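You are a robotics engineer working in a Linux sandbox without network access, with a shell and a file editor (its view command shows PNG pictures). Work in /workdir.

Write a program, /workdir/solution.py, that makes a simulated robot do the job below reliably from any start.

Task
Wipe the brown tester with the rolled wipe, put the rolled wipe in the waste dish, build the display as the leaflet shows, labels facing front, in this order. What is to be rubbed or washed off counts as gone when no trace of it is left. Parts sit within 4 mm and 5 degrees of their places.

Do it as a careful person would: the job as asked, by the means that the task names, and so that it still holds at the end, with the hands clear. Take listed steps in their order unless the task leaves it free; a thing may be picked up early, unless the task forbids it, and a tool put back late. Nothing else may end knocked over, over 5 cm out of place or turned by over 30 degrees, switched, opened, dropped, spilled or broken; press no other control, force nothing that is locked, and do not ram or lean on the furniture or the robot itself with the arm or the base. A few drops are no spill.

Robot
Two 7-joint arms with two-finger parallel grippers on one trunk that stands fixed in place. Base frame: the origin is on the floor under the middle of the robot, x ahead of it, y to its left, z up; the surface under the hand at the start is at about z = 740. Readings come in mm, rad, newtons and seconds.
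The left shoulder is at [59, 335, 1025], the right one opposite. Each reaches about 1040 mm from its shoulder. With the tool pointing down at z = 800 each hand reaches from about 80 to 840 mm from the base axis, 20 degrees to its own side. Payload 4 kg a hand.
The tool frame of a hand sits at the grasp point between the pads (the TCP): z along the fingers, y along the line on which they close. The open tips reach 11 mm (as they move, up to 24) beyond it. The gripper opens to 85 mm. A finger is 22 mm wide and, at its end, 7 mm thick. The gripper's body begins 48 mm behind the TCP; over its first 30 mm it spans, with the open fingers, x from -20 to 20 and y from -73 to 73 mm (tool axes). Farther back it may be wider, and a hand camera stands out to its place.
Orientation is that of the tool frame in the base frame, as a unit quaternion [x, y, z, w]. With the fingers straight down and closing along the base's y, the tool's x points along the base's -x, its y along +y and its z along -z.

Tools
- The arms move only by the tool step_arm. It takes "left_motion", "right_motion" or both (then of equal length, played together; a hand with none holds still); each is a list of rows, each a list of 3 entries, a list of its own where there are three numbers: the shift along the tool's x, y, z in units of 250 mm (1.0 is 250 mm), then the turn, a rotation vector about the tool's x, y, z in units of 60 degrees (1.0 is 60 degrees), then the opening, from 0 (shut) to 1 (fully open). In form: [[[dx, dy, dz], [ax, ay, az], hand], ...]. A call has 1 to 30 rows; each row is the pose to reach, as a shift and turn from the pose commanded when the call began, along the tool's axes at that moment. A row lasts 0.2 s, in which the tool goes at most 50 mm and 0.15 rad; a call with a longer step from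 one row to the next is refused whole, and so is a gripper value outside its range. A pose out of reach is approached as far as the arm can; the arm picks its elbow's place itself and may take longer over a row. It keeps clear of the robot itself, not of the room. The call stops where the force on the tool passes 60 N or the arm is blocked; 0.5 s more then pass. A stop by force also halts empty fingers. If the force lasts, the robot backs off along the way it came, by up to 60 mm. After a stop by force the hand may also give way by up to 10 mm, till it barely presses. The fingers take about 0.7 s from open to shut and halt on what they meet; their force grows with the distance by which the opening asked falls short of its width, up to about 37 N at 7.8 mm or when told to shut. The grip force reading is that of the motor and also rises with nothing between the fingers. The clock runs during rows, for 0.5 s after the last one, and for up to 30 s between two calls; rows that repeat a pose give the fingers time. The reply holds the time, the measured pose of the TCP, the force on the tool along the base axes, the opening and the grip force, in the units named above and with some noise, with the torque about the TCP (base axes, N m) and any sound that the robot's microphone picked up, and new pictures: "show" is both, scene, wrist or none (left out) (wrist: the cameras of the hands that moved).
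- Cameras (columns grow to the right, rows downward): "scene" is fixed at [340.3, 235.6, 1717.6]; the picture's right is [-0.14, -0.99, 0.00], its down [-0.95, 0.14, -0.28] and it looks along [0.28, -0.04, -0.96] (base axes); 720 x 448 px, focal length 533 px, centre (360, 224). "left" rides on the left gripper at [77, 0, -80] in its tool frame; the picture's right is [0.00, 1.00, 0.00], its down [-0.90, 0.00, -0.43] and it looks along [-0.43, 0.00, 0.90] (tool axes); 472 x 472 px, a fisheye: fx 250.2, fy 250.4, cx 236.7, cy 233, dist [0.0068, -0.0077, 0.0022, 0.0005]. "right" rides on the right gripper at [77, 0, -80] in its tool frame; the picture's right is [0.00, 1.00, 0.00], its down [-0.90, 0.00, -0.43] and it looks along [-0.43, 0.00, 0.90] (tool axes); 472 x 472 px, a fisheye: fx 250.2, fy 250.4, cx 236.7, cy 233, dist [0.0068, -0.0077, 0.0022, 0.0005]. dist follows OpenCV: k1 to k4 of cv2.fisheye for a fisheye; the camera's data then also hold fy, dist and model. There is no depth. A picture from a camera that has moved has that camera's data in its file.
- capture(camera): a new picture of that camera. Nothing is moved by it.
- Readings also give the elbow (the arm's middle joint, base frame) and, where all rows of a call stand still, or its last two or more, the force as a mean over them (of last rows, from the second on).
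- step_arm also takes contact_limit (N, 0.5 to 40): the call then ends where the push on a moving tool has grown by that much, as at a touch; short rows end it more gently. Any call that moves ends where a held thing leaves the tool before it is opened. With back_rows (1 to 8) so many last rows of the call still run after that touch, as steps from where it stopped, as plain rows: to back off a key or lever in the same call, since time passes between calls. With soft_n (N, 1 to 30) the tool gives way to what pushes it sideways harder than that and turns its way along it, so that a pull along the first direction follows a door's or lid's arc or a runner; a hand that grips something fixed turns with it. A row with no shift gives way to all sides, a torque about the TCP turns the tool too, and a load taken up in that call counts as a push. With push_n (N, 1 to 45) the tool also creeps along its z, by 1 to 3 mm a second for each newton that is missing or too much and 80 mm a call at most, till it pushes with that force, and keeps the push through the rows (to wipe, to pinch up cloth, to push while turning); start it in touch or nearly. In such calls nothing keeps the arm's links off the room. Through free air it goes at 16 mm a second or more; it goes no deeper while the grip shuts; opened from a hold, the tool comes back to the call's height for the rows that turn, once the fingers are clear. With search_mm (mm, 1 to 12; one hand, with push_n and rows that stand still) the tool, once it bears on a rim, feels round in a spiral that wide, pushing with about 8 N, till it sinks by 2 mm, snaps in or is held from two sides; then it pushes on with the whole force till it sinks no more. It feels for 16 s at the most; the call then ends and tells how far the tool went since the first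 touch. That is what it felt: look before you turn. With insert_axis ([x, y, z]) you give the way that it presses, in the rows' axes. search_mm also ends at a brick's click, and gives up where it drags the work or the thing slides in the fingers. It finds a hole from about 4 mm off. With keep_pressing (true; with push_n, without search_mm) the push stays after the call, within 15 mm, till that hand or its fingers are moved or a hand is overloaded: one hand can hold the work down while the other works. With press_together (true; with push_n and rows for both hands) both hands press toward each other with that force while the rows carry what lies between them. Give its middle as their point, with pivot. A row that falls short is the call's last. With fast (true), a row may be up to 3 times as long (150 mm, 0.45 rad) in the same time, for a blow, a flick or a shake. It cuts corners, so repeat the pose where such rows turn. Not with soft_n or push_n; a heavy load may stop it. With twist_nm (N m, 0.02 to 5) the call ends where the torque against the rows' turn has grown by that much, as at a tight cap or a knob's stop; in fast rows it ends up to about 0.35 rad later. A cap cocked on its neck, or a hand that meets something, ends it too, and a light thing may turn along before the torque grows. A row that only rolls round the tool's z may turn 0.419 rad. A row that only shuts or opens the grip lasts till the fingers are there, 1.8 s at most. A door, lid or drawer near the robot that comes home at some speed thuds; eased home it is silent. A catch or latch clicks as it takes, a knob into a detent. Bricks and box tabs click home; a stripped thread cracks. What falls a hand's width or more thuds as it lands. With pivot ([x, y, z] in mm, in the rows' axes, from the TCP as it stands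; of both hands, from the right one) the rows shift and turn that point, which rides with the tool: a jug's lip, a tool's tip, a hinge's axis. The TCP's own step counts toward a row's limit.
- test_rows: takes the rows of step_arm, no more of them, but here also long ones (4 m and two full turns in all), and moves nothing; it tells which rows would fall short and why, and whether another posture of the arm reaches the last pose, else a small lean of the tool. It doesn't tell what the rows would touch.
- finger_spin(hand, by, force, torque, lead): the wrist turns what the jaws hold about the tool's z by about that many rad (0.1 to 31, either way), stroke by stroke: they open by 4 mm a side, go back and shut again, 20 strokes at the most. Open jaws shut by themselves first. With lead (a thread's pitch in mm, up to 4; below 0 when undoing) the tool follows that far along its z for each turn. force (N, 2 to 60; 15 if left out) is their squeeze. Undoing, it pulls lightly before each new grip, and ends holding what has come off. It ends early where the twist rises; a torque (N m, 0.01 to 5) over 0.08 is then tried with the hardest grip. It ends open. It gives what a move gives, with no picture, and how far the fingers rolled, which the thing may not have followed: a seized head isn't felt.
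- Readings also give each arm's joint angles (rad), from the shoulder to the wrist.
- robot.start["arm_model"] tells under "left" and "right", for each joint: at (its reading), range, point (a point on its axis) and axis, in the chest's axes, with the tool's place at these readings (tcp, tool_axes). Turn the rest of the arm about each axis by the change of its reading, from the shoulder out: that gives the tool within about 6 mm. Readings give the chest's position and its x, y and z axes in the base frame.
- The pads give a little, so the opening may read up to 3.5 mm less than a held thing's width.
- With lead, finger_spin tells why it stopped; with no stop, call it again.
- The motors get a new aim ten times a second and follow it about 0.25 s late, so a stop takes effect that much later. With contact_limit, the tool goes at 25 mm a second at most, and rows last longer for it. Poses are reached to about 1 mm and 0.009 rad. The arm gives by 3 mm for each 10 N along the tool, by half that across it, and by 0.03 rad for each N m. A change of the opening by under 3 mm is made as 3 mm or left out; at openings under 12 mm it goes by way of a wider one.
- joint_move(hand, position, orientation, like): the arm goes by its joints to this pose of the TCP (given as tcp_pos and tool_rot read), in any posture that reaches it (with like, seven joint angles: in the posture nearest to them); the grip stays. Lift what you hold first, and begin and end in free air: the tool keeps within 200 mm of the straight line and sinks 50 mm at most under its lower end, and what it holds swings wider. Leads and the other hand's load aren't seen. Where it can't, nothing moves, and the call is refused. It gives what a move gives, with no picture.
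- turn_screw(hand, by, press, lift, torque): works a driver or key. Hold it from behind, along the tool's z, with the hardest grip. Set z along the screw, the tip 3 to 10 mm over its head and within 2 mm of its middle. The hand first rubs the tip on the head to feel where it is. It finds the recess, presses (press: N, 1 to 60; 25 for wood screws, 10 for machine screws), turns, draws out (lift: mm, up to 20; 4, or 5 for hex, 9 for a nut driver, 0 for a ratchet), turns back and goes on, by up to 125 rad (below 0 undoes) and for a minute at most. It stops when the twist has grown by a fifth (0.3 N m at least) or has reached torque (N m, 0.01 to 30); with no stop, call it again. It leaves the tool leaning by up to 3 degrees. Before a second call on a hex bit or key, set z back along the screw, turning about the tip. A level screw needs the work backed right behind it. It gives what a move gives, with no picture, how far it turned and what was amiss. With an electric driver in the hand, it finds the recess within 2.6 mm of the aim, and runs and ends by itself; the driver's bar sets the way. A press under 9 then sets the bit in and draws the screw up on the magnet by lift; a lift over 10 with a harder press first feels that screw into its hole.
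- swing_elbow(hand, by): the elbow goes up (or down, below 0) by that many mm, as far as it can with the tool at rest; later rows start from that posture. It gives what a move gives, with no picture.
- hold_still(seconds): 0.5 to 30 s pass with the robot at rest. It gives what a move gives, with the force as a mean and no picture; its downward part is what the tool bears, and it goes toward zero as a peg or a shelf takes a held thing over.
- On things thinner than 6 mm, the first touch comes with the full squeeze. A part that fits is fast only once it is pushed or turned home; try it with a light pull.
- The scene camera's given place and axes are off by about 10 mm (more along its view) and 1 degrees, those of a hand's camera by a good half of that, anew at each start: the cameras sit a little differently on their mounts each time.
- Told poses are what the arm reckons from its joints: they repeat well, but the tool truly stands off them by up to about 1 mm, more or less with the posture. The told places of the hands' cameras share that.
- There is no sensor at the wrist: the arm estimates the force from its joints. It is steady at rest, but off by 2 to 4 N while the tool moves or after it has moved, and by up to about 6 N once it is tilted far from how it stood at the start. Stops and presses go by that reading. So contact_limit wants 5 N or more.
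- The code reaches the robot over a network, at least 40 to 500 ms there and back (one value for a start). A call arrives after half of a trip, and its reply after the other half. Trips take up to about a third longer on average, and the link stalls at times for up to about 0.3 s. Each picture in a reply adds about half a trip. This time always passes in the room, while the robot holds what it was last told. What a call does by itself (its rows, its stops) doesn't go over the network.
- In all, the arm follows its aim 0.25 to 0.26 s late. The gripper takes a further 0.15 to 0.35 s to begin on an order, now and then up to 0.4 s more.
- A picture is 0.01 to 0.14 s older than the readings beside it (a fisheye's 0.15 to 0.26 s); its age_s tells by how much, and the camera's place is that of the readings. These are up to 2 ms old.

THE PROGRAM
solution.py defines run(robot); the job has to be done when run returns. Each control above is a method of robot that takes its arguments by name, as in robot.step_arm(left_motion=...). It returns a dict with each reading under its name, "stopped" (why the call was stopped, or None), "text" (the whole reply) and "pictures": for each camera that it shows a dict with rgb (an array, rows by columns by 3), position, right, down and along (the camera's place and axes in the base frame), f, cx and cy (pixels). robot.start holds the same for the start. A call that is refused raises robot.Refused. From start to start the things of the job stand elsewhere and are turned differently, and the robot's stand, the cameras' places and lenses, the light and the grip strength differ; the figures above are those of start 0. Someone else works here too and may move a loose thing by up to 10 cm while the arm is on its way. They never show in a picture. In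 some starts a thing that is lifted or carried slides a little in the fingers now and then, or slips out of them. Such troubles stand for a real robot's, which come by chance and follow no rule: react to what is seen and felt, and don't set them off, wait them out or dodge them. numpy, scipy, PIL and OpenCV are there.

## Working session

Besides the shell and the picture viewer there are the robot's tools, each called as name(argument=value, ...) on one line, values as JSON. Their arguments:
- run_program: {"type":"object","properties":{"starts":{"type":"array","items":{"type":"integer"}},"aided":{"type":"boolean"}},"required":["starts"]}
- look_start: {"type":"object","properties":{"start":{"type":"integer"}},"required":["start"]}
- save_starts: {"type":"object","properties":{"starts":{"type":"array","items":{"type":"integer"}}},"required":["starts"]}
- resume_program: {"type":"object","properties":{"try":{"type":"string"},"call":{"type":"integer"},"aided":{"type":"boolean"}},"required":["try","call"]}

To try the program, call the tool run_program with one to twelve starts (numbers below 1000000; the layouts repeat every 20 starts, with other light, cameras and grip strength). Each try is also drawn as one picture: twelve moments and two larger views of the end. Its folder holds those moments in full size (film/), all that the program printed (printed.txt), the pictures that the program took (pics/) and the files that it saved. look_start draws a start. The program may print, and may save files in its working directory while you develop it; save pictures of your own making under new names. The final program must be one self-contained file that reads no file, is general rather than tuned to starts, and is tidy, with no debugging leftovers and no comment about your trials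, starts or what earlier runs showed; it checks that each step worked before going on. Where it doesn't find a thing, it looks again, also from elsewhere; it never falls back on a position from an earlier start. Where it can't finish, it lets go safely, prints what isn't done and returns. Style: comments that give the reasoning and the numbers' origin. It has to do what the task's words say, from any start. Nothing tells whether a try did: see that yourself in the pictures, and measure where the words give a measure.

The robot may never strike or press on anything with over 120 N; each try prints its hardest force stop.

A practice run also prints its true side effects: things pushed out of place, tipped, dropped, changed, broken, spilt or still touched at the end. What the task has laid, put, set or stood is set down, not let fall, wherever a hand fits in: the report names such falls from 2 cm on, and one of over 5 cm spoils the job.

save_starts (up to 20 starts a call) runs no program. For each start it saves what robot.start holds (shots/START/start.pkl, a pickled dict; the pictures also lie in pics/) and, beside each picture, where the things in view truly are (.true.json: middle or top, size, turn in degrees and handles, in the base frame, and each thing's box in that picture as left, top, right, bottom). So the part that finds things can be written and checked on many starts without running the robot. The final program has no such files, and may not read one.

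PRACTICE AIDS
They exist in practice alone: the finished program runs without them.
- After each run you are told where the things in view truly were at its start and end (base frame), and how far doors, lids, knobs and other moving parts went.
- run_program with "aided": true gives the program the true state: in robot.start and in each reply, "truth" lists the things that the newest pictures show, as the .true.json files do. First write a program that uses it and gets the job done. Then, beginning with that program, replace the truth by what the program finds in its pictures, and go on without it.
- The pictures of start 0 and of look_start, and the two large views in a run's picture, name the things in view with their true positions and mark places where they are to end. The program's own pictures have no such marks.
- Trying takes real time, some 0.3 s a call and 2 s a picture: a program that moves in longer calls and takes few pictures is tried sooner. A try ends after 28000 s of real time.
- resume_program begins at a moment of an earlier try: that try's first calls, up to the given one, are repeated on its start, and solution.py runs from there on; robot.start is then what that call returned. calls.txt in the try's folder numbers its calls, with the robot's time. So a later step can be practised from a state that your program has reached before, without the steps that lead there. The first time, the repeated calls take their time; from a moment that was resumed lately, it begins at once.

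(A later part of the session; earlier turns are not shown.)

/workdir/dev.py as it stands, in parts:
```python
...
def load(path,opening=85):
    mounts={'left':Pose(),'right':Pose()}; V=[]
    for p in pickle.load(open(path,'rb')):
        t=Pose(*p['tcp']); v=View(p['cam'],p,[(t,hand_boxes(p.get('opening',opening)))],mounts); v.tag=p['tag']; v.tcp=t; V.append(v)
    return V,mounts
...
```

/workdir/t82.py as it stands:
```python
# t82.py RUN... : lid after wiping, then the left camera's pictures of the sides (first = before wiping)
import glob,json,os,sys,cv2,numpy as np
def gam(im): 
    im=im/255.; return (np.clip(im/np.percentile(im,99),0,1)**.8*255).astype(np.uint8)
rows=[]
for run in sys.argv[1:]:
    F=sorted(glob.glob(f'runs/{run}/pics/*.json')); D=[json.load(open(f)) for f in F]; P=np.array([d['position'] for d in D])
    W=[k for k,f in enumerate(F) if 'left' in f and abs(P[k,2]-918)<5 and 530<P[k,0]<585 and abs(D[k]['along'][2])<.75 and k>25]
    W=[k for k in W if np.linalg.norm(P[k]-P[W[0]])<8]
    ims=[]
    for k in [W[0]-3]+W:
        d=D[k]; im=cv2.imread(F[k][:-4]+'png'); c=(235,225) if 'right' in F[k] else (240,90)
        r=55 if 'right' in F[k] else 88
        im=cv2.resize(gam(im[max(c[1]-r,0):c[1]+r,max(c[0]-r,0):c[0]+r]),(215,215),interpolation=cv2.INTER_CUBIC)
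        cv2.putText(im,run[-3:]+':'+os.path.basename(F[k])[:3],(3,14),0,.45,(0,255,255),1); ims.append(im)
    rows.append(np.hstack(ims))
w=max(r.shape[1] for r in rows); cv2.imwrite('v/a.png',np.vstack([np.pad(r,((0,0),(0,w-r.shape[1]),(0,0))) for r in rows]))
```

```bash
cd /workdir && cat src/d_motion.py
```

```text
# ---------------------------------------------------------------------------
# Motion. Link lengths, shoulders and joint limits are those of arm_model.
# ---------------------------------------------------------------------------

UPPER_ARM, FOREARM, HAND_LENGTH = 420.8, 314.4, 309.5
FULL_STRETCH = UPPER_ARM + FOREARM - 6
JOINT_LIMITS = np.array([3.054, 2.199, 3.054, 2.53, 3.054, 2.042, 3.054])
CAMERA_AT = np.array([77.0, 0, -80])
DOWN = np.diag([1.0, -1, -1])  # fingers down, camera on the +x side
STRIP_X = 510  # on the strip of table between its edge and the base
# The table, the leaflet, which leans away from x = 835 on, and the robot's own chest.
ROOM = [box((460, 1300), 1000, (0, TABLE)), box((830, 900), 1000, (0, 790)), box((890, 1300), 1000, (0, 950)),
        box(100, 400, (0, 1100))]


class Trouble(Exception):
    """A step went wrong in a way that another try may mend."""


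class NoWay(Trouble):
    """No free way leads an arm to a pose."""

    def __init__(self, arm, point):
        super().__init__(f"the {arm.name} arm has no free way to {point.round()}")
        self.arm = arm


class Moved(Trouble):
    """A thing is not where it was."""

    def __init__(self, thing, words="is not where it was"):
        super().__init__(f"the {thing.name} {words}")
        self.thing = thing


class Dropped(Moved):
    """A thing has slipped out of the fingers."""


class NoGrip(Moved):
    """No grip gets at a thing as it now is."""

    def __init__(self, thing):
        super().__init__(thing, "can't be gripped")


class Thing:
    """Something on the table. `spread` is how freely it stands (see Fit)."""

    def __init__(self, name, shape, pose, spread, views=()):
        self.name, self.shape, self.pose, self.spread = name, shape, pose, spread
        self.views = list(views)  # the pictures that show it where it now is
        self.least_support = 0.32  # one close picture gives 0.4 to 0.8 on the thing, under 0.3 beside it
        self.facing = 0  # for a tester: the evidence that its label is on its -y side
        self.home = standing(*pose.p, pose.yaw)  # where it was found
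        self.colours = None  # a plate's, or those of a tester's body and of its cap

    @property
    def has_fallen(self):
        return self.pose.tilt > 10


class Arm:
    """One arm. All poses are in a frame common to both: as told, plus `bias`."""

    def __init__(self, name, readings):
        self.name, self.side = name, 1 if name == "left" else -1
        self.shoulder = np.array([60, 335.4 * self.side, 1024.7])
        self.bias = np.zeros(3)
        self.load = self.hold = self.grip = None  # the thing in the fingers, its pose in tool axes, the grip
        self.read(readings)
        self.aim, self.opening = self.pose, 85

    def read(self, reply):
        def own(reading):
            return np.array(reply[f"{self.name}_{reading}"], float)

        self.pose = Pose(own("tcp_pos") + self.bias, Rotation.from_quat(own("tool_rot")).as_matrix())
        self.joints, self.elbow, self.gap = own("joint angles"), own("elbow"), float(own("opening"))
        self.force = own("ft_force")
        if self.load:
            self.load.pose = self.pose * self.hold

    def motion(self, offsets):
        """Rows for step_arm, in its units of 250 mm, 60 degrees and the full opening."""
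        return {f"{self.name}_motion": [[(d[:3] / 250).tolist(), (d[3:] / np.radians(60)).tolist(),
                                         float(self.opening / 85)] for d in offsets]}

    def solids(self):
        """The hand with the wrist, the forearm and the upper arm."""
        found = [(self.pose, hand_boxes(self.gap) + WRIST_BOXES)]
        for end in (self.pose.at((0, 0, -HAND_LENGTH)), self.shoulder):
            along = Rotation.align_vectors([end - self.elbow], [Z])[0].as_matrix()
            found.append((Pose(self.elbow, along), [box(55, 55, (-50, np.linalg.norm(end - self.elbow) + 45))]))
        return found

    def body(self):
        """The hand and its load, as solids in tool axes."""
        if self.load:
            return [(Pose(), hand_boxes(self.gap) + WRIST_BOXES), (self.hold, self.load.shape.boxes)]
        return [(Pose(), hand_boxes(self.opening) + WRIST_BOXES)]

    def outward(self, point):
        return unit((point - self.shoulder) * FLAT)

    def leaning(self, point, camera_turn, lean):
        """Fingers down at a point, with the wrist leaning back toward the shoulder."""
        outward = self.outward(point)
        return turn(np.cross(outward, Z), lean) @ turn(Z, azimuth(outward) + camera_turn) @ DOWN

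    def resting(self, x, outward, z):
        """An easy pose on the arm's own side."""
        point = np.array([x, outward * self.side, z], float)
        return Pose(point, self.leaning(point, 60 * self.side, 0))

    def stretch(self, pose):
        return np.linalg.norm(pose.p - HAND_LENGTH * pose.R[:, 2] - self.shoulder)

    def within_reach(self, pose):
        """The pose, leaned back about its TCP as far as the arm's length asks."""
        for _ in range(30):
            excess = self.stretch(pose) - FULL_STRETCH
            if excess < 0.3:
                break
            pose = pose.turned(turn(unit(np.cross(self.shoulder - pose.p, pose.R[:, 2])), excess / 5.4))
        return pose

    def links(self, poses, swivel=33):
        """The axes of upper arm and forearm for each pose. The robot holds its elbow about 33 degrees outward."""
        reach = np.array([pose.at((0, 0, -HAND_LENGTH)) for pose in poses]) - self.shoulder
        length, ahead = np.linalg.norm(reach, axis=1, keepdims=True), unit(reach)
        up = unit(Z - ahead[:, 2:] * ahead)
        out = np.cos(np.radians(swivel)) * up + self.side * np.sin(np.radians(swivel)) * np.cross(up, ahead)
        cosine = np.minimum((UPPER_ARM ** 2 - FOREARM ** 2 + length ** 2) / (2 * length * UPPER_ARM), 0.9999)
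        upper = cosine * ahead + np.sqrt(1 - cosine ** 2) * out
        fore = unit(reach - UPPER_ARM * upper)
        hinge = unit(np.cross(upper, fore))
        return [np.stack([np.cross(hinge, link), hinge, link], 2) for link in (upper, fore)]

    def postures(self, poses):
        """Joint angles for each pose: shoulder and wrist are both z-y-z Euler joints."""
        def euler(M):
            return [np.arctan2(M[:, 1, 2], M[:, 0, 2]), np.arccos(np.clip(M[:, 2, 2], -1, 1)),
                    np.arctan2(M[:, 2, 1], -M[:, 2, 0])]

        upper, fore = self.links(poses)
        elbow = np.arccos((upper[:, :, 2] * fore[:, :, 2]).sum(1))
        wrist = fore.transpose(0, 2, 1) @ np.array([pose.R for pose in poses]) * (-1, -1, 1)
        angles = np.stack([*euler(upper), elbow, *euler(wrist)], 1)
        return angles * ((-1, 1, 1, 1, 1, 1, 1) if self.side > 0 else (1, 1, -1, 1, -1, 1, -1))

    def strain(self, poses, onward=False):
        """0 for an easy pose, growing toward the joints' ends, infinite beyond them.

        With `onward` the poses are a way that starts from the joints as they stand. A way
        may come nearer to the ends than a planned pose, so that such a pose can be reached.
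        """
        angles = self.postures(poses)
        if onward:
            angles = np.unwrap(np.vstack([self.joints, angles]), axis=0)[1:]
        room = np.column_stack([JOINT_LIMITS[3:] - np.abs(angles[:, 3:]), np.abs(angles[:, 5])])
        stretch = np.array([self.stretch(pose) for pose in poses])
        cost = (np.maximum(1 - room / (0.4, 0.8, 0.3, 0.9, 0.7), 0) ** 2).sum(1)
        cost += np.maximum(1 - (FULL_STRETCH - stretch) / 30, 0) ** 2
        least = np.array([0.06, 0.25, 0.08, 0.25, 0.18]) * (0.6 if onward else 1)
        return np.where((room > least).all(1) & (stretch < FULL_STRETCH + 0.5), cost, np.inf)


def straight(start, end, step=25, angle=0.14):
    """Rows from one pose to another; a row may go 50 mm and 0.15 rad at most."""
    d = start.offset(end)
    count = int(max(np.linalg.norm(d[:3]) / step, np.linalg.norm(d[3:]) / angle)) + 1
    return [start.toward(end, (k + 1) / count) for k in range(count)]


def chain(poses, step=25):
    return [row for a, b in zip(poses, poses[1:]) for row in straight(a, b, step)]


def lean_and_yaw(R):
    """Splits an orientation into the lean from straight down and the turn about the fingers."""
    lean = unit(np.cross(R[:, 2], Z)) * np.arccos(np.clip(-R[2, 2], -1, 1))
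    return lean, azimuth((spin(lean).T @ R)[:, 0])


def righting(pose, about):
    """Rows that turn a leaning tool about a point until its fingers are down."""
    return chain([pose.turned(spin(-lean_and_yaw(pose.R)[0] * k), about) for k in np.linspace(0, 1, 5)])


def length(points):
    """The distances along a line of points."""
    return np.r_[0, np.cumsum(np.linalg.norm(np.diff(points, axis=0), axis=1) + 1e-6)]


def tracks(arm, start, goal):
    """Ways across, seen from above: straight, or along a lane near the robot.

    A load stays well over the table, unless a lane nearer to the edge lets it keep low all the way.
    """
    (xa, ya, _), (xb, yb, _) = start.p, goal.p
    lanes = {SHORT: (600, 578, STRIP_X), RAIL: (600, 555)}.get(arm.load.shape, (600,)) if arm.load else (585, 500, 420)
    spans = [np.interp(span, (0, 1), (ya, yb)) for span in ((0, 1), (0.25, 1), (0.5, 1), (0, 0.5))]
    return [[(xa, ya), (xb, yb)]] + [[(xa, ya), (x, y1), (x, y2), (xb, yb)] for x in lanes for y1, y2 in spans]


def crossing(arm, start, goal, corners, upright=False):
    """Rows along some corners, in which the tool turns evenly from the start's orientation to the goal's.

    To keep a load `upright`, the tool's lean turns along with it.
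    """
    (lean_a, yaw_a), (lean_b, yaw_b) = lean_and_yaw(start.R), lean_and_yaw(goal.R)
    # The last joint can't pass the place where the camera faces the shoulder.
    roll = np.degrees(arm.joints[6] - arm.postures([goal])[0, 6]) * arm.side
    sweep = roll + wrap(yaw_b - yaw_a - roll)
    change = lean_b @ turn(Z, upright * sweep) - lean_a
    turning_rows, along = (abs(sweep) + np.degrees(np.linalg.norm(change))) / 7.5, length(corners)
    shares = np.linspace(0, 1, int(max(along[-1] / 25, turning_rows)) + 2)
    points = np.transpose([np.interp(shares * along[-1], along, column) for column in np.transpose(corners)])
    return [Pose(point, spin(turn(Z, upright * sweep * k) @ (lean_a + change * k)) @ turn(Z, yaw_a + sweep * k) @ DOWN)
            for point, k in zip(points, shares)]


class Mover:
    """Moves the arms among the things that are known so far."""

    def __init__(self, robot):
        self.robot = robot
        self.left, self.right = self.arms = Arm("left", robot.start), Arm("right", robot.start)
        self.things, self.room = {}, ROOM

    def other(self, arm):
        return self.right if arm is self.left else self.left

    def holder(self, thing):
        return next((arm for arm in self.arms if arm.load is thing), None)

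    def solids(self, arm=None, skip=()):
        """The things, and the arm other than `arm`, as solids."""
        found = [(thing.pose, thing.shape.boxes) for thing in self.things.values() if thing not in skip]
        return found + self.other(arm).solids() if arm else found

    def gaps(self, arm, poses):
        return clearance(poses, arm.body(), [(Pose(), self.room), *self.solids(arm, [arm.load])])

    def call(self, control, **arguments):
        reply = getattr(self.robot, control)(**arguments)
        for arm in self.arms:
            arm.read(reply)
        for arm in self.arms:
            if arm.load and arm.gap < arm.grip.width / 2:
                thing, arm.load = arm.load, None
                self.halt()
                raise Dropped(thing)
        return reply

    def halt(self):
        """Any stop makes both arms take their measured pose as the commanded one."""
        for arm in self.arms:
            arm.aim = arm.pose

    def play(self, paths, **options):
        """Plays rows of poses, one list for each arm. Returns whether a touch ended them."""
        count = max(map(len, paths.values()))
        paths = {arm: path + path[-1:] * (count - len(path)) for arm, path in paths.items()}
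        done = 0
        while done < count:
            offsets = {arm: np.array([arm.aim.offset(row) for row in path[done:done + 30]])
                       for arm, path in paths.items()}
            # A call's turn is kept under half a circle, where a rotation vector would flip.
            size = min(np.cumprod(np.linalg.norm(d[:, 3:], axis=1) < 2.9).sum() for d in offsets.values())
            motions = {key: rows for arm in paths for key, rows in arm.motion(offsets[arm][:size]).items()}
            reply = self.call("step_arm", **motions, **options)
            done += size
            short = [arm for arm, path in paths.items()
                     if (np.abs(path[done - 1].offset(arm.pose)) > (8, 8, 8, 0.1, 0.1, 0.1)).any()]
            for arm, path in paths.items():
                arm.aim = arm.pose if arm in short else path[done - 1]
            if reply["stopped"]:
                self.halt()
                if "as was asked" in reply["stopped"]:
                    return True
                if "left the tool" in reply["stopped"]:
                    self.call("hold_still", seconds=1.5)  # the fingers shut, which tells who lost the thing
                raise Trouble(reply["stopped"])
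            if short:
                raise NoWay(short[0], paths[short[0]][-1].p)
        return False

    def move(self, arm, pose, step=25, **options):
        return self.play({arm: straight(arm.aim, pose, step) + [pose]}, **options)

    def set_opening(self, arm, opening):
        arm.opening = opening
        self.play({arm: [arm.aim]})

    def settle(self, arm, pose, step=25):
        """Goes to a pose and works off most of the mm or so by which the arm misses it."""
        for _ in range(3):
            self.move(arm, pose, step)
            if np.linalg.norm(arm.pose.at([0, 0, 60]) - pose.at([0, 0, 60])) < 0.6:
                break
            arm.aim = arm.aim.toward(arm.pose, 0.6)

    def lift(self, arm, rise, way=Z):
        rows = straight(arm.aim, arm.aim + rise * way, 15)
        self.play({arm: chain([arm.aim, *map(arm.within_reach, rows)])})

    def lack(self, arm, rows, goal):
        """By what share each row lacks room. Near its two ends a way may be as tight as they are.

        A tester is to keep low. A plate may slide by the pads' length, so it comes down from straight above.
        """
        room, slope = {Oval: (20, 0.12), Plate: (28, 1)}.get(type(arm.load and arm.load.shape), (25, 0.12))
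        from_ends = np.array([[row.p - end.p for end in (arm.aim, goal)] for row in rows])
        from_ends = np.linalg.norm(from_ends, axis=2) * (np.linalg.norm(from_ends * FLAT, axis=2) > 1)
        wanted = np.minimum((self.gaps(arm, [arm.aim, goal]) + slope * from_ends).min(1), room)
        return np.maximum(wanted - self.gaps(arm, rows), 0) / np.maximum(wanted, 4)

    def low_ways(self, arm, goal):
        """Ways that keep a load as low as there is room, safest first: the nearer the table's edge, the lower."""
        low, high = sorted((arm.aim.p[2], goal.p[2]))
        levels, ways = np.arange(low, high + 210, 10)[::-1], []
        for track, upright in itertools.product(tracks(arm, arm.aim, goal), (True, False)):
            rows = crossing(arm, arm.aim, goal, np.insert(track, 2, 0, axis=1), upright)
            grid = [arm.within_reach(row + level * Z) for level in levels for row in rows]
            free = (self.lack(arm, grid, goal) < 0.05).reshape(len(levels), -1)
            heights = levels[np.maximum(free.cumprod(0).sum(0) - 1, 0)]
            heights[[0, -1]] = np.maximum(heights[[0, -1]], (arm.aim.p[2], goal.p[2]))
            rows = [row + height * Z for row, height in zip(rows, ndimage.maximum_filter1d(heights, 3))]
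            points = np.array([(row * arm.hold).p for row in (arm.aim, *rows, goal)])
            risk = np.abs(points[1:, 2] - TABLE) ** 3 / np.maximum(points[1:, 0] - 440, 30) ** 2
            ways.append((risk @ np.diff(length(points)) * (1 if upright else 1.5), rows))
        return [rows for _, rows in sorted(ways, key=lambda way: way[0])]

    def ways(self, arm, goal):
        """Ways to a goal, best first: low ones with a load; then straight; then up, across and down."""
        start = arm.aim
        if arm.load and arm.load.shape is not WIPE and np.linalg.norm(goal.p - start.p) > 60:
            yield from self.low_ways(arm, goal)
        plans = [np.insert(track, 2, max(start.p[2], goal.p[2]) + rise, axis=1)
                 for rise in (0, 25, 50, 80, 115, 155, 200) for track in tracks(arm, start, goal)]
        for plan in [[start.p, goal.p], *sorted(plans, key=lambda plan: length([start.p, *plan, goal.p])[-1])]:
            yield crossing(arm, start, goal, plan)

    def route(self, arm, goal):
        """The first way that has room enough and is easy on the joints, or else the least bad."""
        best, least = None, np.inf
        for rank, across in enumerate(self.ways(arm, goal)):
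            rows = chain([arm.within_reach(row) for row in [arm.aim, *chain([arm.aim, *across, goal], 26)]], 45)
            strain = arm.strain(rows, onward=True)
            strain = strain[np.isfinite(strain).argmax():]
            if np.isfinite(strain).all():
                lack = self.lack(arm, rows, goal).max()
                cost = lack + 0.25 * (strain.max() - strain[[0, -1]].max()) + 0.005 * rank
                if lack < 0.5 and cost < least:
                    best, least = rows, cost
            if least < 0.1 + 0.005 * (rank + 1):
                break
        if best is None:
            raise NoWay(arm, goal.p)
        return best

    def travel(self, arm, goal):
        if (np.abs(arm.aim.offset(goal)) < (4, 4, 4, 0.05, 0.05, 0.05)).all():
            self.move(arm, goal)
            return
        if arm.joints[5] < 0:  # `postures` doesn't hold for a wrist that is bent backward
            rows = righting(arm.aim, (arm.load or arm).pose.p)
            if clearance(rows, arm.body(), self.other(arm).solids()).min() < 15:
                self.park(self.other(arm))
            self.play({arm: rows})
        self.play({arm: self.route(arm, goal) + [goal]})

    def lean_into(self, arm, goal, about):
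        """Comes to a pose with the fingers down first, and then leaning about a point.

        With the elbow at its highest the wrist simply bends backward. From any
        other place the elbow would swing far out and end at its joints' limits.
        """
        rows = righting(goal, about)[::-1]
        self.travel(arm, rows[0])
        if len(rows) > 6:
            self.call("swing_elbow", hand=arm.name, by=300)
        self.play({arm: chain([*rows, goal])})

    def go_by_joints(self, arm, pose):
        """To a pose in free air, in the usual posture."""
        with contextlib.suppress(self.robot.Refused):
            self.call("joint_move", hand=arm.name, position=(pose.p - arm.bias).tolist(),
                      orientation=Rotation.from_matrix(pose.R).as_quat().tolist(),
                      like=arm.postures([pose])[0].tolist())
            arm.aim = pose

    def park(self, arm):
        """Out of the other arm's way, high over the table's front corner. Only the wipe is taken along."""
        if arm.load and arm.load.shape is not WIPE:
            return
        pose = arm.resting(560 if arm.load else 450, 520, 1010)
        if np.linalg.norm(arm.aim.p - pose.p) > 30:
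            self.travel(arm, pose)
        # The elbow drifts from move to move; here there is room to bring it back.
        if not arm.load and np.abs(arm.joints - arm.postures([pose])[0]).max() > 0.4:
            self.go_by_joints(arm, pose)

    def unwind(self, arm):
        """Frees an arm that finds no way on. At z = 1130 a swinging load clears all that is on the table."""
        pose = arm.resting(520, 300, 1130)
        with contextlib.suppress(NoWay):
            self.park(self.other(arm))
        rows = [arm.within_reach(row) for row in straight(arm.aim, arm.aim + (pose.p[2] - arm.aim.p[2]) * Z)]
        if self.gaps(arm, rows).min() > min(self.gaps(arm, [arm.aim])[0] - 2, 8):
            with contextlib.suppress(NoWay):
                self.play({arm: chain([arm.aim, *rows])})
        if arm.pose.p[2] > pose.p[2] - 60:
            self.go_by_joints(arm, pose)
```

```bash
cd /workdir && cat src/f_job.py
```

```text
# ---------------------------------------------------------------------------
# Grips.
# ---------------------------------------------------------------------------

PINCH = np.array([0, 0, 12.0])  # the middle of the pads, in tool axes
FINGERTIP = np.array([-11, 0, 24.0])  # the corner of the shut fingers that faces away from the camera


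def tool_axes(yaw, tilt):
    """Fingers down, then tilted about the line on which they close."""
    return turn(Z, yaw) @ DOWN @ turn(Y, tilt)


class Grip:
    """The tool's pose in a thing's axes, the width gripped and the opening to come in with.

    The hand comes from the thing's top or, `end_on`, along its own fingers.
    `wobble` is how far the thing can tip toward a finger, and `rock` how far
    the shutting fingers rock it about its lower edge. `hold` is its pose in them.
    """

    def __init__(self, point, R, width, play, cost=0, on_tool=PINCH, end_on=False, wobble=0.3, rock=0):
        self.hold, self.width, self.opening = Pose(point - R @ on_tool, R).inverse(), width, width + play
        self.pose = Pose(R=turn(X, rock)) * self.hold.inverse()
        self.cost, self.back, self.wobble = cost, -R[:, 2] if end_on else Z, wobble
        self.boxes = hand_boxes(self.opening) + WRIST_BOXES

    def backed(self, distance):
        return self.pose + distance * self.back


def grips_for(shape):
    """Plates are taken by their faces, testers from above, and the wipe by a pinch of its top."""
    tilts = (0, 12, -12, 24, -24, 36, -36)
    if shape is WIPE:
        return [Grip(np.array([x, 0, 7]), tool_axes(yaw, tilt), 3, 35, (tilt / 35) ** 2, FINGERTIP)
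                for x, yaw in ((-10, 0), (10, 180)) for tilt in (30, 42, 54)]
    if isinstance(shape, Plate):
        spots = {CHEEK: [(28, 92)], HEADER: [(x, 86) for x in (0, 25, -25, 50, -50)],
                 RAIL: [(x, 31) for x in (0, 25, -25)]}[shape]
        rocks = (0, 7) if shape is HEADER else (0,)  # leaning away in its holder, it may be just out of reach
        return [Grip(np.array([x, 0, z]), tool_axes(yaw, tilt), shape.thickness, 9.5 + 4 * rock,
                     (x / 60) ** 2 + (tilt / 35) ** 2 + rock / 2, rock=rock)
                for x, z in spots for yaw in (0, 180) for tilt in tilts for rock in rocks]
    # Where the sides are parallel, and as deep as leaves the knuckles 7 mm over a neighbour in the display.
    z = {TALL: 131, SHORT: 85}[shape]
    grips = [Grip(z * Z, tool_axes(yaw, tilt), shape.width(z, yaw), play, cost + (tilt / 35) ** 2)
             for yaw, play, cost in ((0, 18, 0.3), (90, 16, 0), (180, 18, 0.3), (270, 16, 0)) for tilt in tilts]
    # Aslant across its middle, a lying tester can be stood up by one hand.
    return grips + [Grip(68 * Z, tool_axes(yaw, tilt), shape.width(72, yaw), 20, (tilt / 35) ** 2, end_on=True)
                    for yaw in (90, 270) for tilt in (45, -45, 58, -58)]


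def loose_grips(shape):
    """Grips from all sides, for a thing that has fallen or is passed from hand to hand."""
    if isinstance(shape, Oval):
        return [Grip(z * Z, tool_axes(yaw, side * tilt), shape.width(z, yaw), play, end_on=True,
                     cost=((z - 55) / 50) ** 2 + 2 * np.sin(np.radians(2 * yaw)) ** 2 + 20 / play)
                for z in (25, 45, 70, shape.height - 15) for yaw in np.arange(0, 360, 22.5)
                for side in (1, -1) for tilt in (50, 70, 90, 110, 130) for play in (20, 8)]
    grips, middle = [], shape.face.mean(0)
    for point, tilt in itertools.product(shape.face[::5], range(0, 360, 30)):
        pair = [Grip(point, tool_axes(yaw, sign * tilt), shape.thickness, 14, np.linalg.norm(point - middle) / 60,
                     end_on=True) for yaw, sign in ((0, 1), (180, -1))]
        if clearance([pair[0].pose], [(Pose(), pair[0].boxes)], [(Pose(), shape.boxes)])[0] > 5:
            grips += pair
    # Lying flat, a plate is taken from edge to edge where it is narrow, with the fingertips as deep as it is thick.
    width, places = {CHEEK: (45, (-40,)), RAIL: (32, (0, 35, -35, 70, -70)), HEADER: (0, ())}[shape]
    for x, side, yaw, tilt, spare in itertools.product(places, (90, -90), (0, 180), (0, 20, -20), (0.3, 1.5)):
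        grips.append(Grip(np.array([x, 0, width / 2]), turn(X, side) @ tool_axes(yaw, tilt), width, 12,
                          abs(x) / 70 + abs(tilt) / 20 + spare, end_on=True, wobble=2,
                          on_tool=np.array([0, 0, finger_length(width) + 11 * np.tan(np.radians(abs(tilt)))
                                            + spare - shape.thickness / 2])))
    return grips


def fit_beside(grips, others):
    """What it costs to take a thing by each grip with other hands on it. Hands meet best at a right angle."""
    hands = [(other.pose, other.boxes) for other in others]
    costs = np.zeros(len(grips))
    for k, grip in enumerate(grips):
        angles = np.degrees([np.arccos(np.clip(grip.pose.R[:, 2] @ other.pose.R[:, 2], -1, 1)) for other in others])
        gap = clearance([grip.pose, grip.backed(30), grip.backed(60)], [(Pose(), grip.boxes)], hands, 20).min()
        costs[k] = (((angles - 90) / 40) ** 2).sum() + 3 * (1 - gap / 20) ** 2 if gap > 5 else np.inf
    return costs


# ---------------------------------------------------------------------------
# Picking and placing.
# ---------------------------------------------------------------------------

EDGE_ON = (0.3, 2, 0.3, 2, 0.1, 2)  # seen from the hand above it, a plate shows only how it stands sideways


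class Builder(Finder):
    """Carries things from where they are to where they belong."""

    def __init__(self, robot):
        super().__init__(robot)
        self.doubts = []  # what was done but didn't pass its check
        self.failed = []  # tool poses at which a pick went wrong

    def insist(self, step, *arguments):
        """Runs a step, and again after whatever went wrong in it has been looked into."""
        trouble = None
        for _ in range(8):
            try:
                if trouble:
                    self.recover(trouble)
                return step(*arguments)
            except (Trouble, self.robot.Refused) as new_trouble:
                trouble = new_trouble
        raise Trouble(str(trouble))

    def recover(self, trouble):
        """Gets the hands out of contact, and finds what has gone missing."""
        if isinstance(trouble, Dropped):
            thing = trouble.thing
            thing.pose, thing.views = standing(*thing.pose.p[:2], TRAY, thing.pose.yaw), []
        for arm in self.arms:
            gaps = self.gaps(arm, [arm.aim, arm.aim + 40 * Z])
            emptied = not arm.load and arm.gap < 5
            if emptied or gaps[0] < min(gaps[1], 12):
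                self.lift(arm, 40)
            if emptied:  # only now, or the opening fingers would push what lies under them
                self.set_opening(arm, 30)
        if isinstance(trouble, NoWay):
            self.unwind(trouble.arm)
        if isinstance(trouble, NoGrip) and trouble.thing.has_fallen:
            self.make_room(trouble.thing)
        if isinstance(trouble, Moved) and not self.holder(trouble.thing):
            self.find_again(trouble.thing)

    def make_room(self, thing):
        """Takes away a tester that stands close to a fallen thing, or else drags that thing into the open."""
        def gap(tester, pose):
            return clearance([pose], [(Pose(), tester.shape.boxes)], [(thing.pose, thing.shape.boxes)], 80)[0]

        for tester in map(self.things.get, POCKETS):
            stops = [stop for stop in self.stops(tester) if gap(tester, stop.pose) > 70]
            if gap(tester, tester.pose) < 45 and stops and not tester.has_fallen and not self.is_seated(tester):
                return self.carry(tester, stops)
        self.drag(thing)

    def way_out(self, thing):
        """Shifts along a free way that makes a fallen thing easier to grip; short, as the tray may be pushed along."""
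        grips, options = loose_grips(thing.shape), []
        for bearing, distance in itertools.product(range(0, 360, 30), (30, 50)):
            shifts = np.linspace(0, distance, 6)[:, None] * turn(Z, bearing)[:, 0]
            poses = [thing.pose + shift for shift in shifts]
            gaps = clearance(poses, [(Pose(), thing.shape.boxes)], self.solids(skip=[thing]))
            x = poses[-1].at(thing.shape.boxes[0].mean(0))[0]
            if gaps.min() > min(gaps[0], 4) - 4 and x > STRIP_X - 15:
                cost = min(self.grip_costs(arm, thing, Seat(poses[-1]), grips).min() for arm in self.arms)
                options.append((min(cost, 20) + distance / 50 - gaps[-1] / 10 + abs(x - 620) / 100, shifts))
        if not options:
            raise Trouble(f"the {thing.name} is hemmed in")
        return min(options, key=lambda option: option[0])[1]

    def drag(self, thing):
        """Slides a fallen thing with the shut fingertips pressed on its middle."""
        shifts, middle, options = self.way_out(thing), thing.pose.at(thing.shape.boxes[0].mean(0)), []
        for arm, camera_turn, lean in itertools.product(self.arms, range(0, 360, 30), (0, 15, 30)):
            R = arm.leaning(middle, camera_turn, lean)
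            tool = Pose(middle - finger_length(0) * R[:, 2], R)
            rows = [tool + shift + rise * Z for shift in shifts for rise in (12, 70)]
            gap = clearance(rows, [(Pose(), hand_boxes(0) + WRIST_BOXES)], self.solids(skip=[thing]), 20).min()
            if gap > 3 and not arm.load and np.isfinite(arm.strain(rows)).all():
                options.append((arm.strain(rows).max() + lean / 30 + 3 * (1 - gap / 20) ** 2, arm, tool))
        if not options:
            raise Trouble(f"no hand gets at the {thing.name}")
        _, arm, tool = min(options, key=lambda option: option[0])
        self.park(self.other(arm))
        arm.opening = 0
        self.travel(arm, tool + 70 * Z)
        if self.move(arm, tool + -5 * Z, 8, contact_limit=7):
            self.move(arm, arm.aim + shifts[-1] + -1.5 * Z, 6)
            thing.pose += shifts[-1]
        self.lift(arm, 60)

    def grip_costs(self, arm, thing, seat, grips):
        """How awkward each grip is with the thing at that seat; infinite where it won't do."""
        tools = [seat.pose * grip.pose for grip in grips]
        costs = np.maximum(arm.strain(tools), arm.strain([tool + seat.hover for tool in tools]))
        costs += [grip.cost / 2 if tool.R[2, 2] < -0.4 else np.inf for grip, tool in zip(grips, tools)]
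        solids = [(Pose(), self.room), *self.solids(skip=[thing, arm.load, self.other(arm).load])]
        for k in np.isfinite(costs).nonzero()[0]:
            gap = clearance([tools[k], seat.pose * grips[k].backed(25)], [(Pose(), grips[k].boxes)], solids, 14).min()
            costs[k] += 3 * (1 - gap / 14) ** 2 if gap > 1.5 else np.inf
        return costs

    def pick_costs(self, arm, thing, grips):
        """The same where the thing now is, with a surcharge on grips like those that have failed."""
        costs = self.grip_costs(arm, thing, Seat(thing.pose), grips)
        for tool in self.failed:
            offsets = np.array([tool.offset(thing.pose * grip.pose) for grip in grips]) / np.repeat((15, 0.3), 3)
            costs += 2 * np.exp(-(offsets ** 2).sum(1))
        return costs

    def stops(self, thing):
        """Free places to set a part down: a plate's holder; the strip before the base and the testers' first places."""
        if isinstance(thing.shape, Plate):
            return [Seat(thing.home, (13,), (0, 0, 45))]
        middle = self.things["base"].pose.p[1]
        points = [(STRIP_X, middle + shift, TABLE) for shift in (0, 70, -70)]
        points += [self.things[name].home.p for name in POCKETS]
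        poses = [standing(*point, yaw) for point in points for yaw in range(0, 360, 30)]
        gaps = clearance(poses, [(Pose(), thing.shape.boxes)], self.solids(skip=[thing]))
        return [Seat(pose) for pose, gap in zip(poses, gaps) if gap > 10]

    def plan(self, thing, seats):
        """The arm, the grip and the seat for the next carry of a thing toward one of some seats.

        Where no grip serves at both ends, a tester is first stood elsewhere to be gripped
        anew. Failing that, the thing is taken any way, to be handed over; then there is no seat.
        """
        grips, arms = grips_for(thing.shape), [arm for arm in self.arms if not arm.load]

        def costs_at(seat):
            return np.array([self.grip_costs(arm, thing, seat, grips) for arm in arms])

        here, there = np.array([self.pick_costs(arm, thing, grips) for arm in arms]), list(map(costs_at, seats))
        options = [((here + costs).min() + np.linalg.norm(seat.pose.p - thing.pose.p) / 500, here + costs, grips, seat)
                   for costs, seat in zip(there, seats)]
        if min(option[0] for option in options) > 4 and np.isfinite(here).any():
            for stop in self.stops(thing):
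                between = costs_at(stop)
                cost = (here + between).min() + (between + np.min(there, 0)).min() + 3
                options.append((cost, here + between, grips, stop))
        if min(option[0] for option in options) > (7 if thing.has_fallen else 12) and len(arms) == 2:
            loose = loose_grips(thing.shape)
            costs = np.array([self.pick_costs(arm, thing, loose) for arm in arms])
            options.append((costs.min() + 6, costs, loose, None))
        cost, costs, grips, seat = min(options, key=lambda option: option[0])
        if np.isinf(cost):
            raise NoGrip(thing)
        arm, grip = np.unravel_index(costs.argmin(), costs.shape)
        return arms[arm], grips[grip], seat

    def sighted(self, arm, thing):
        """Whether the arm's own camera finds the thing before its fingers."""
        slotted = isinstance(thing.shape, Plate) and thing.spread is SLOTTED
        if slotted:
            thing.views = []  # it may rock in its holder
        return self.refit(thing, [self.snap(arm)], EDGE_ON if slotted else None)

    def grasp(self, arm, thing, grip):
        """Looks from 60 mm off and again before the fingers shut, in case the thing was moved."""
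        arm.opening, start = grip.opening, arm.within_reach(thing.pose * grip.backed(60))
        self.travel(arm, start)
        if (self.sighted(arm, thing) and not self.move(arm, thing.pose * grip.pose, 20, contact_limit=12)
                and self.sighted(arm, thing)):
            self.settle(arm, thing.pose * grip.pose)
            self.set_opening(arm, 0)
            if max(grip.width - 4.5, grip.width / 2) < arm.gap < grip.width + 3:  # the pads give by up to 3.5 mm
                arm.load, arm.hold, arm.grip = thing, grip.hold, grip
                return
            self.set_opening(arm, grip.opening)
        self.move(arm, start, 15)
        raise Moved(thing)

    def pick(self, arm, thing, grip, rise):
        self.park(self.other(arm))
        self.failed.append(thing.pose * grip.pose)
        self.grasp(arm, thing, grip)
        self.failed.pop()
        way = Z if thing.has_fallen else thing.pose.R[:, 2]  # a plate leans in its holder
        self.move(arm, arm.within_reach(arm.aim + rise * way), rise / 3.5)

    def release(self, arm, opening=None):
        way, arm.load = arm.load.pose.R @ arm.grip.back, None
        self.set_opening(arm, opening or arm.grip.opening)
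        self.lift(arm, 60, way)

    def meeting(self, giver, grip):
        """Where to hold a load for the other hand's grip, and its cost: the hands form a V over the table."""
        taker, held = self.other(giver), giver.hold.inverse()
        a, b = held.R[:, 2], grip.pose.R[:, 2]
        down, across = unit(a + b), unit(b - a) * giver.side
        level = np.array([np.cross(down, across), across, -down])
        turns = [turn(Z, yaw) @ turn(Y, pitch) @ turn(X, roll) @ level for yaw, pitch, roll in
                 itertools.product(range(-40, 41, 20), (0, -25, -50), (0, 20, -20))]
        points = itertools.product((520, 580), (-60, 60, 180), (920, 980, 1040))
        poses = [Pose(point - R @ (held.p + grip.pose.p) / 2, R) for point in points for R in turns]
        costs = np.array([(pose.p[2] - TABLE) / 300 for pose in poses])
        for arm, tool in ((giver, held), (taker, grip.pose), (taker, grip.backed(60))):
            costs += arm.strain([pose * tool for pose in poses])
        body = [(Pose(), giver.load.shape.boxes), (held, giver.grip.boxes), (grip.backed(30), grip.boxes)]
        gaps = clearance(poses, body, [(Pose(), self.room), *self.solids(skip=[giver.load])], 50)
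        costs += np.where(gaps > 25, 1 - gaps / 50, np.inf)
        return costs.min(), poses[costs.argmin()]

    def hand_over(self, giver, seats):
        """Passes a load to the other hand: to a grip that serves, or else to one that leaves room for such a grip."""
        thing, taker = giver.load, self.other(giver)
        grips = grips_for(thing.shape)
        serving = {arm: np.min([self.grip_costs(arm, thing, seat, grips) for seat in seats], 0) for arm in self.arms}
        costs = serving[taker] + fit_beside(grips, [giver.grip])
        if np.isinf(costs.min()):
            grips, last = loose_grips(thing.shape), grips[serving[giver].argmin()]
            costs = fit_beside(grips, [giver.grip, last]) + [grip.cost + 9 * (grip.wobble > 1) for grip in grips]
        choices = [(*self.meeting(giver, grips[k]), k) for k in np.argsort(costs)[:12]]
        cost, pose, k = min(choices, key=lambda choice: choice[0] + costs[choice[2]])
        if taker.load or np.isinf(cost + costs[k]):
            raise Trouble(f"the {thing.name} can't be handed over")
        self.park(taker)
        self.travel(giver, pose * giver.hold.inverse())
        thing.spread = LYING
        self.measure_hold(giver)
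        self.grasp(taker, thing, grips[k])
        self.release(giver)
        self.park(giver)

    def anchored(self, view):
        """The view, shifted by the mm or so that it takes to agree with the base's known place."""
        base = self.things["base"]
        fit = Fit(BASE, base.pose, [view], (2, 2, 1, 0.2, 0.2, 0.2), self.solids(skip=[base]))
        if fit.count > 80 and fit.support > 0.32:
            view.told = base.pose * fit.pose.inverse() * view.told
        elif fit.count > 200 and fit.support < base.least_support:
            raise Moved(base)
        return view

    def side_view(self, arm, thing):
        """A plate is seen by its face, a tester from the front; both from a little to the arm's own side."""
        if isinstance(thing.shape, Oval):
            points = thing.shape.skin[::6, ::12].reshape(-1, 3)
            return self.look(arm, thing, thing.pose.at(points), 180 - 45 * arm.side, 30, 270)
        normal = thing.pose.R[:, 1] * -np.sign(thing.pose.R[:, 1] @ (1, -arm.side, 0))
        swing, elevation = (20, 35) if thing.shape is CHEEK else (-20, 22)
        points = thing.shape.edges[0]
        return self.look(arm, thing, thing.pose.at(points), azimuth(normal) + swing * arm.side, elevation, 260)

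    def two_views(self, arm, thing):
        """Pictures of a thing that is in or under a hand: one of each hand, if the other one gets there."""
        views, thing.views = [], []
        with contextlib.suppress(NoWay):
            views.append(self.side_view(self.other(arm), thing))
        return [self.anchored(view) for view in [*views, self.snap(arm)]]

    def gauge(self, arm, views):
        """The load's pose as the pictures show it. Between the pads it can swing, and slide by their length."""
        thing, wobble, closing = arm.load, arm.grip.wobble, np.abs(arm.hold.R[1])  # the fingers' line, in its axes
        # A plate lies flat against the pads, so its yaw is the tool's; a tester can roll between them.
        turning = wobble, wobble, 2.5 if isinstance(thing.shape, Oval) else 0.04
        spread = *(4 - 3.3 * closing), *(turning + 4 * closing)
        solids, pinch, line, fits = self.solids(skip=[thing]), arm.pose.at(PINCH), arm.pose.R[:, 1], []
        downhill = line[2] * line - Z
        for slide, swing in itertools.product(range(-7, 29, 7), range(-12, 13, 6)):
            guess = (thing.pose + slide * downhill).turned(turn(line, swing), pinch)
            fit = Fit(thing.shape, guess, views, spread, solids, pivot=guess.local(pinch))
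            fits.append((fit.support - 0.004 * (abs(slide) + abs(swing)), fit))  # in doubt it has stayed put
        _, fit = max(fits, key=lambda entry: entry[0])
        if fit.support < thing.least_support or fit.count < 20:
            thing.least_support *= 0.8
            raise Trouble(f"the {thing.name} is not seen well in the fingers")
        return fit.pose

    def measure_hold(self, arm):
        views = self.two_views(arm, arm.load)
        arm.load.pose, arm.load.views = self.gauge(arm, views), views
        arm.hold = arm.pose.inverse() * arm.load.pose

    def place(self, arm, seat):
        """Measures how the load sits in the fingers and lowers it into its seat by touch."""
        thing = arm.load

        def tool(*shift):
            return seat.pose * Pose(shift) * arm.hold.inverse()

        for x, y in ((0, 0), (0, 0), (1, 0.5), (-1, -0.5), (-1, 0.5), (1, -0.5), (2, 0), (-2, 0), (0, 1.5), (0, -1.5)):
            self.travel(arm, arm.within_reach(tool(0, 0, 0) + seat.hover))
            self.measure_hold(arm)
            for rim, below in zip(seat.rims, (*seat.rims[1:], -12)):
                self.settle(arm, tool(x, y, rim + 4), 10)
                if self.move(arm, tool(x, y, below + 4), 8, contact_limit=8):
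                    break
            if thing.shape in (HEADER, RAIL):
                self.measure_hold(arm)  # caught at one end, it swings in the fingers without being felt
            if thing.pose.p[2] < seat.pose.p[2] + 3.5 and thing.pose.tilt < 4:
                thing.spread = SLOTTED if isinstance(thing.shape, Plate) else STANDING
                return self.release(arm)
            self.lift(arm, seat.pose.p[2] + seat.rims[0] + 12 - thing.pose.p[2])
        raise Trouble(f"the {thing.name} won't go in")

    def seat_for(self, arm, seats):
        """The best seat for a load as it is held, or else a stop, or else none."""
        for choices in (seats, self.stops(arm.load)):
            costs = [self.grip_costs(arm, arm.load, seat, [arm.grip])[0] for seat in choices]
            if np.isfinite(costs).any():
                return choices[np.argmin(costs)]

    def carry(self, thing, seats):
        """Brings a thing to one of some seats. It is looked at once it stands."""
        for other in [arm.load for arm in self.arms if arm.load not in (None, thing) and arm.load.shape is not WIPE]:
            self.carry(other, self.stops(other))
        for _ in range(6):
            arm = self.holder(thing)
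            if arm:
                seat = self.seat_for(arm, seats)
            else:
                arm, grip, seat = self.plan(thing, seats)
                self.pick(arm, thing, grip, 45 if thing.shape not in TINTS or thing.has_fallen else 18)
            if not seat:
                self.hand_over(arm, seats + self.stops(thing))
                continue
            self.place(arm, seat)
            lean = 0.2 if thing.shape is RAIL else 3  # too low for its lean to show; the notches keep it upright
            if not self.refit(thing, self.two_views(arm, thing), (3, 3, 3, lean, 3, 3) if seat.rims[0] else STANDING):
                raise Moved(thing)
            if seat in seats:
                return
        raise Trouble(f"the {thing.name} doesn't get to its place")

    def is_seated(self, thing, mm=4, degrees=5):
        goal, middle = self.things["base"].pose * SEATS[thing.name].pose, np.mean(thing.shape.boxes, (0, 1))
        return (np.linalg.norm(thing.pose.at(middle) - goal.at(middle)) < mm
                and np.degrees(np.linalg.norm(goal.offset(thing.pose)[3:])) < degrees)

    def leaning_cheeks(self):
        """A jolted cheek stays leaning in its slot, by 5 degrees, and the header's notch then misses it."""
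        cheeks = [thing for thing in self.things.values() if thing.shape is CHEEK]
        points = np.concatenate([cheek.pose.at(CHEEK.edges[0]) for cheek in cheeks])
        with contextlib.suppress(NoWay):
            view = self.look(self.left if self.right.load else self.right, None, points, 180, 40, 300)
            for cheek in cheeks:
                upright, solids = standing(*cheek.pose.p, cheek.pose.yaw), self.solids(skip=[cheek])
                fits = [Fit(CHEEK, upright * Pose(R=turn(X, lean)), [view], (1, 1, 0.3, 1, 0.1, 0.3), solids)
                        for lean in (0, 5, -5)]
                cheek.pose = max(fits, key=lambda fit: fit.support).pose
        return [cheek for cheek in cheeks if cheek.pose.tilt > 2.5]

    def install(self, name):
        """Brings a part to its place in the display, and sets it again if it doesn't sit well."""
        thing, base = self.things[name], self.things["base"]
        for earlier in map(self.things.get, list(SEATS)[:list(SEATS).index(name)]):
            if self.holder(earlier) or not self.is_seated(earlier, 10, 10):  # upset by a part that fell
                self.install(earlier.name)
        for cheek in self.leaning_cheeks() if thing.shape is HEADER else ():
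            self.install(cheek.name)
        # The pictures tell a place to about 1 mm and 1.5 degrees, so at first less is allowed than the task does.
        for limits in ((3.4, 3.2), (4, 4), (4, 5)):
            if name in MARKS and not thing.facing and (thing.has_fallen or self.holder(thing)):
                self.carry(thing, self.stops(thing))
            if name in MARKS and not self.holder(thing):
                self.settle_label(thing)
            self.carry(thing, [SEATS[name].on(base.pose)])
            base.least_support = 0  # from now on the parts hide and shade too much of it to tell that it has moved
            if self.is_seated(thing, *limits):
                return
        self.doubts.append(f"the {name} may not sit in its place")

    def review(self):
        """A last look at the whole display, from both sides."""
        parts, views = [self.things[name] for name in SEATS], []
        points = np.array([part.pose.at(np.mean(part.shape.boxes, (0, 1))) for part in parts])
        for arm in self.arms:
            self.park(self.other(arm))
            views += [self.anchored(self.look(arm, None, points, 180 - swing * arm.side, elevation, 300))
                      for swing, elevation in ((50, 35), (15, 50))]
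        for part in parts:
            part.views = []
            if not self.refit(part, views, STANDING) or not self.is_seated(part):
                self.doubts.append(f"the {part.name} may not sit in its place")

    def let_go(self):
        """Sets down whatever is held and takes the hands away."""
        for arm in self.arms:
            with contextlib.suppress(Trouble, self.robot.Refused):
                if arm.load and arm.load.shape is not WIPE:
                    self.carry(arm.load, self.stops(arm.load))
            with contextlib.suppress(Trouble, self.robot.Refused):
                if arm.load:
                    self.move(arm, arm.aim + (TABLE - arm.load.pose.p[2]) * Z, contact_limit=8)
                    self.release(arm)
        for arm in self.arms:
            with contextlib.suppress(Trouble, self.robot.Refused):
                self.park(arm)
```

```bash
cd /workdir && python3 - <<'EOF'
import cv2,numpy as np,json
d='runs/047_start127/pics/'
N='181_left 191_left 197_left 204_left 206_left 208_left 210_left 212_left 221_left 222_right 229_left 230_right'.split()
ims=[]
for n in N:
    im=cv2.imread(d+n+'.png'); j=json.load(open(d+n+'.json'))
    print(n,np.round(j['position']),np.round(j['along'],2))
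    im=cv2.resize(im,(400,400)); cv2.putText(im,n,(3,14),0,.5,(0,255,255),1); ims.append(im)
cv2.imwrite('v/b.png',np.vstack([np.hstack(ims[i:i+4]) for i in (0,4,8)]))
EOF
python3 t82.py 047_start125 047_start126 047_start128 047_start129 047_start130 047_start131 047_start132; ls runs/047_start127/film
```

```text
181_left [551. 130. 919.] [-0.78 -0.12 -0.61]
191_left [553. 131. 918.] [-0.78 -0.12 -0.61]
197_left [ 443.  312. 1065.] [-0.35  0.   -0.94]
204_left [431. 312. 989.] [ 0.43  0.37 -0.82]
206_left [470. 379. 988.] [ 0.38  0.09 -0.92]
208_left [448. 465. 984.] [ 0.22 -0.11 -0.97]
210_left [ 388.  318. 1010.] [ 0.48  0.36 -0.8 ]
212_left [431. 165. 984.] [ 0.38  0.67 -0.64]
221_left [411. 232. 950.] [ 0.72 -0.62 -0.3 ]
222_right [517.  99. 957.] [-0.03 -0.43 -0.9 ]
229_left [411. 232. 930.] [ 0.72 -0.62 -0.3 ]
230_right [512.  95. 999.] [-0.01 -0.4  -0.92]
00_0s.png
01_25s.png
02_46s.png
03_71s.png
04_100s.png
05_135s.png
06_174s.png
07_216s.png
08_270s.png
09_339s.png
10_399s.png
11_489s.png
```

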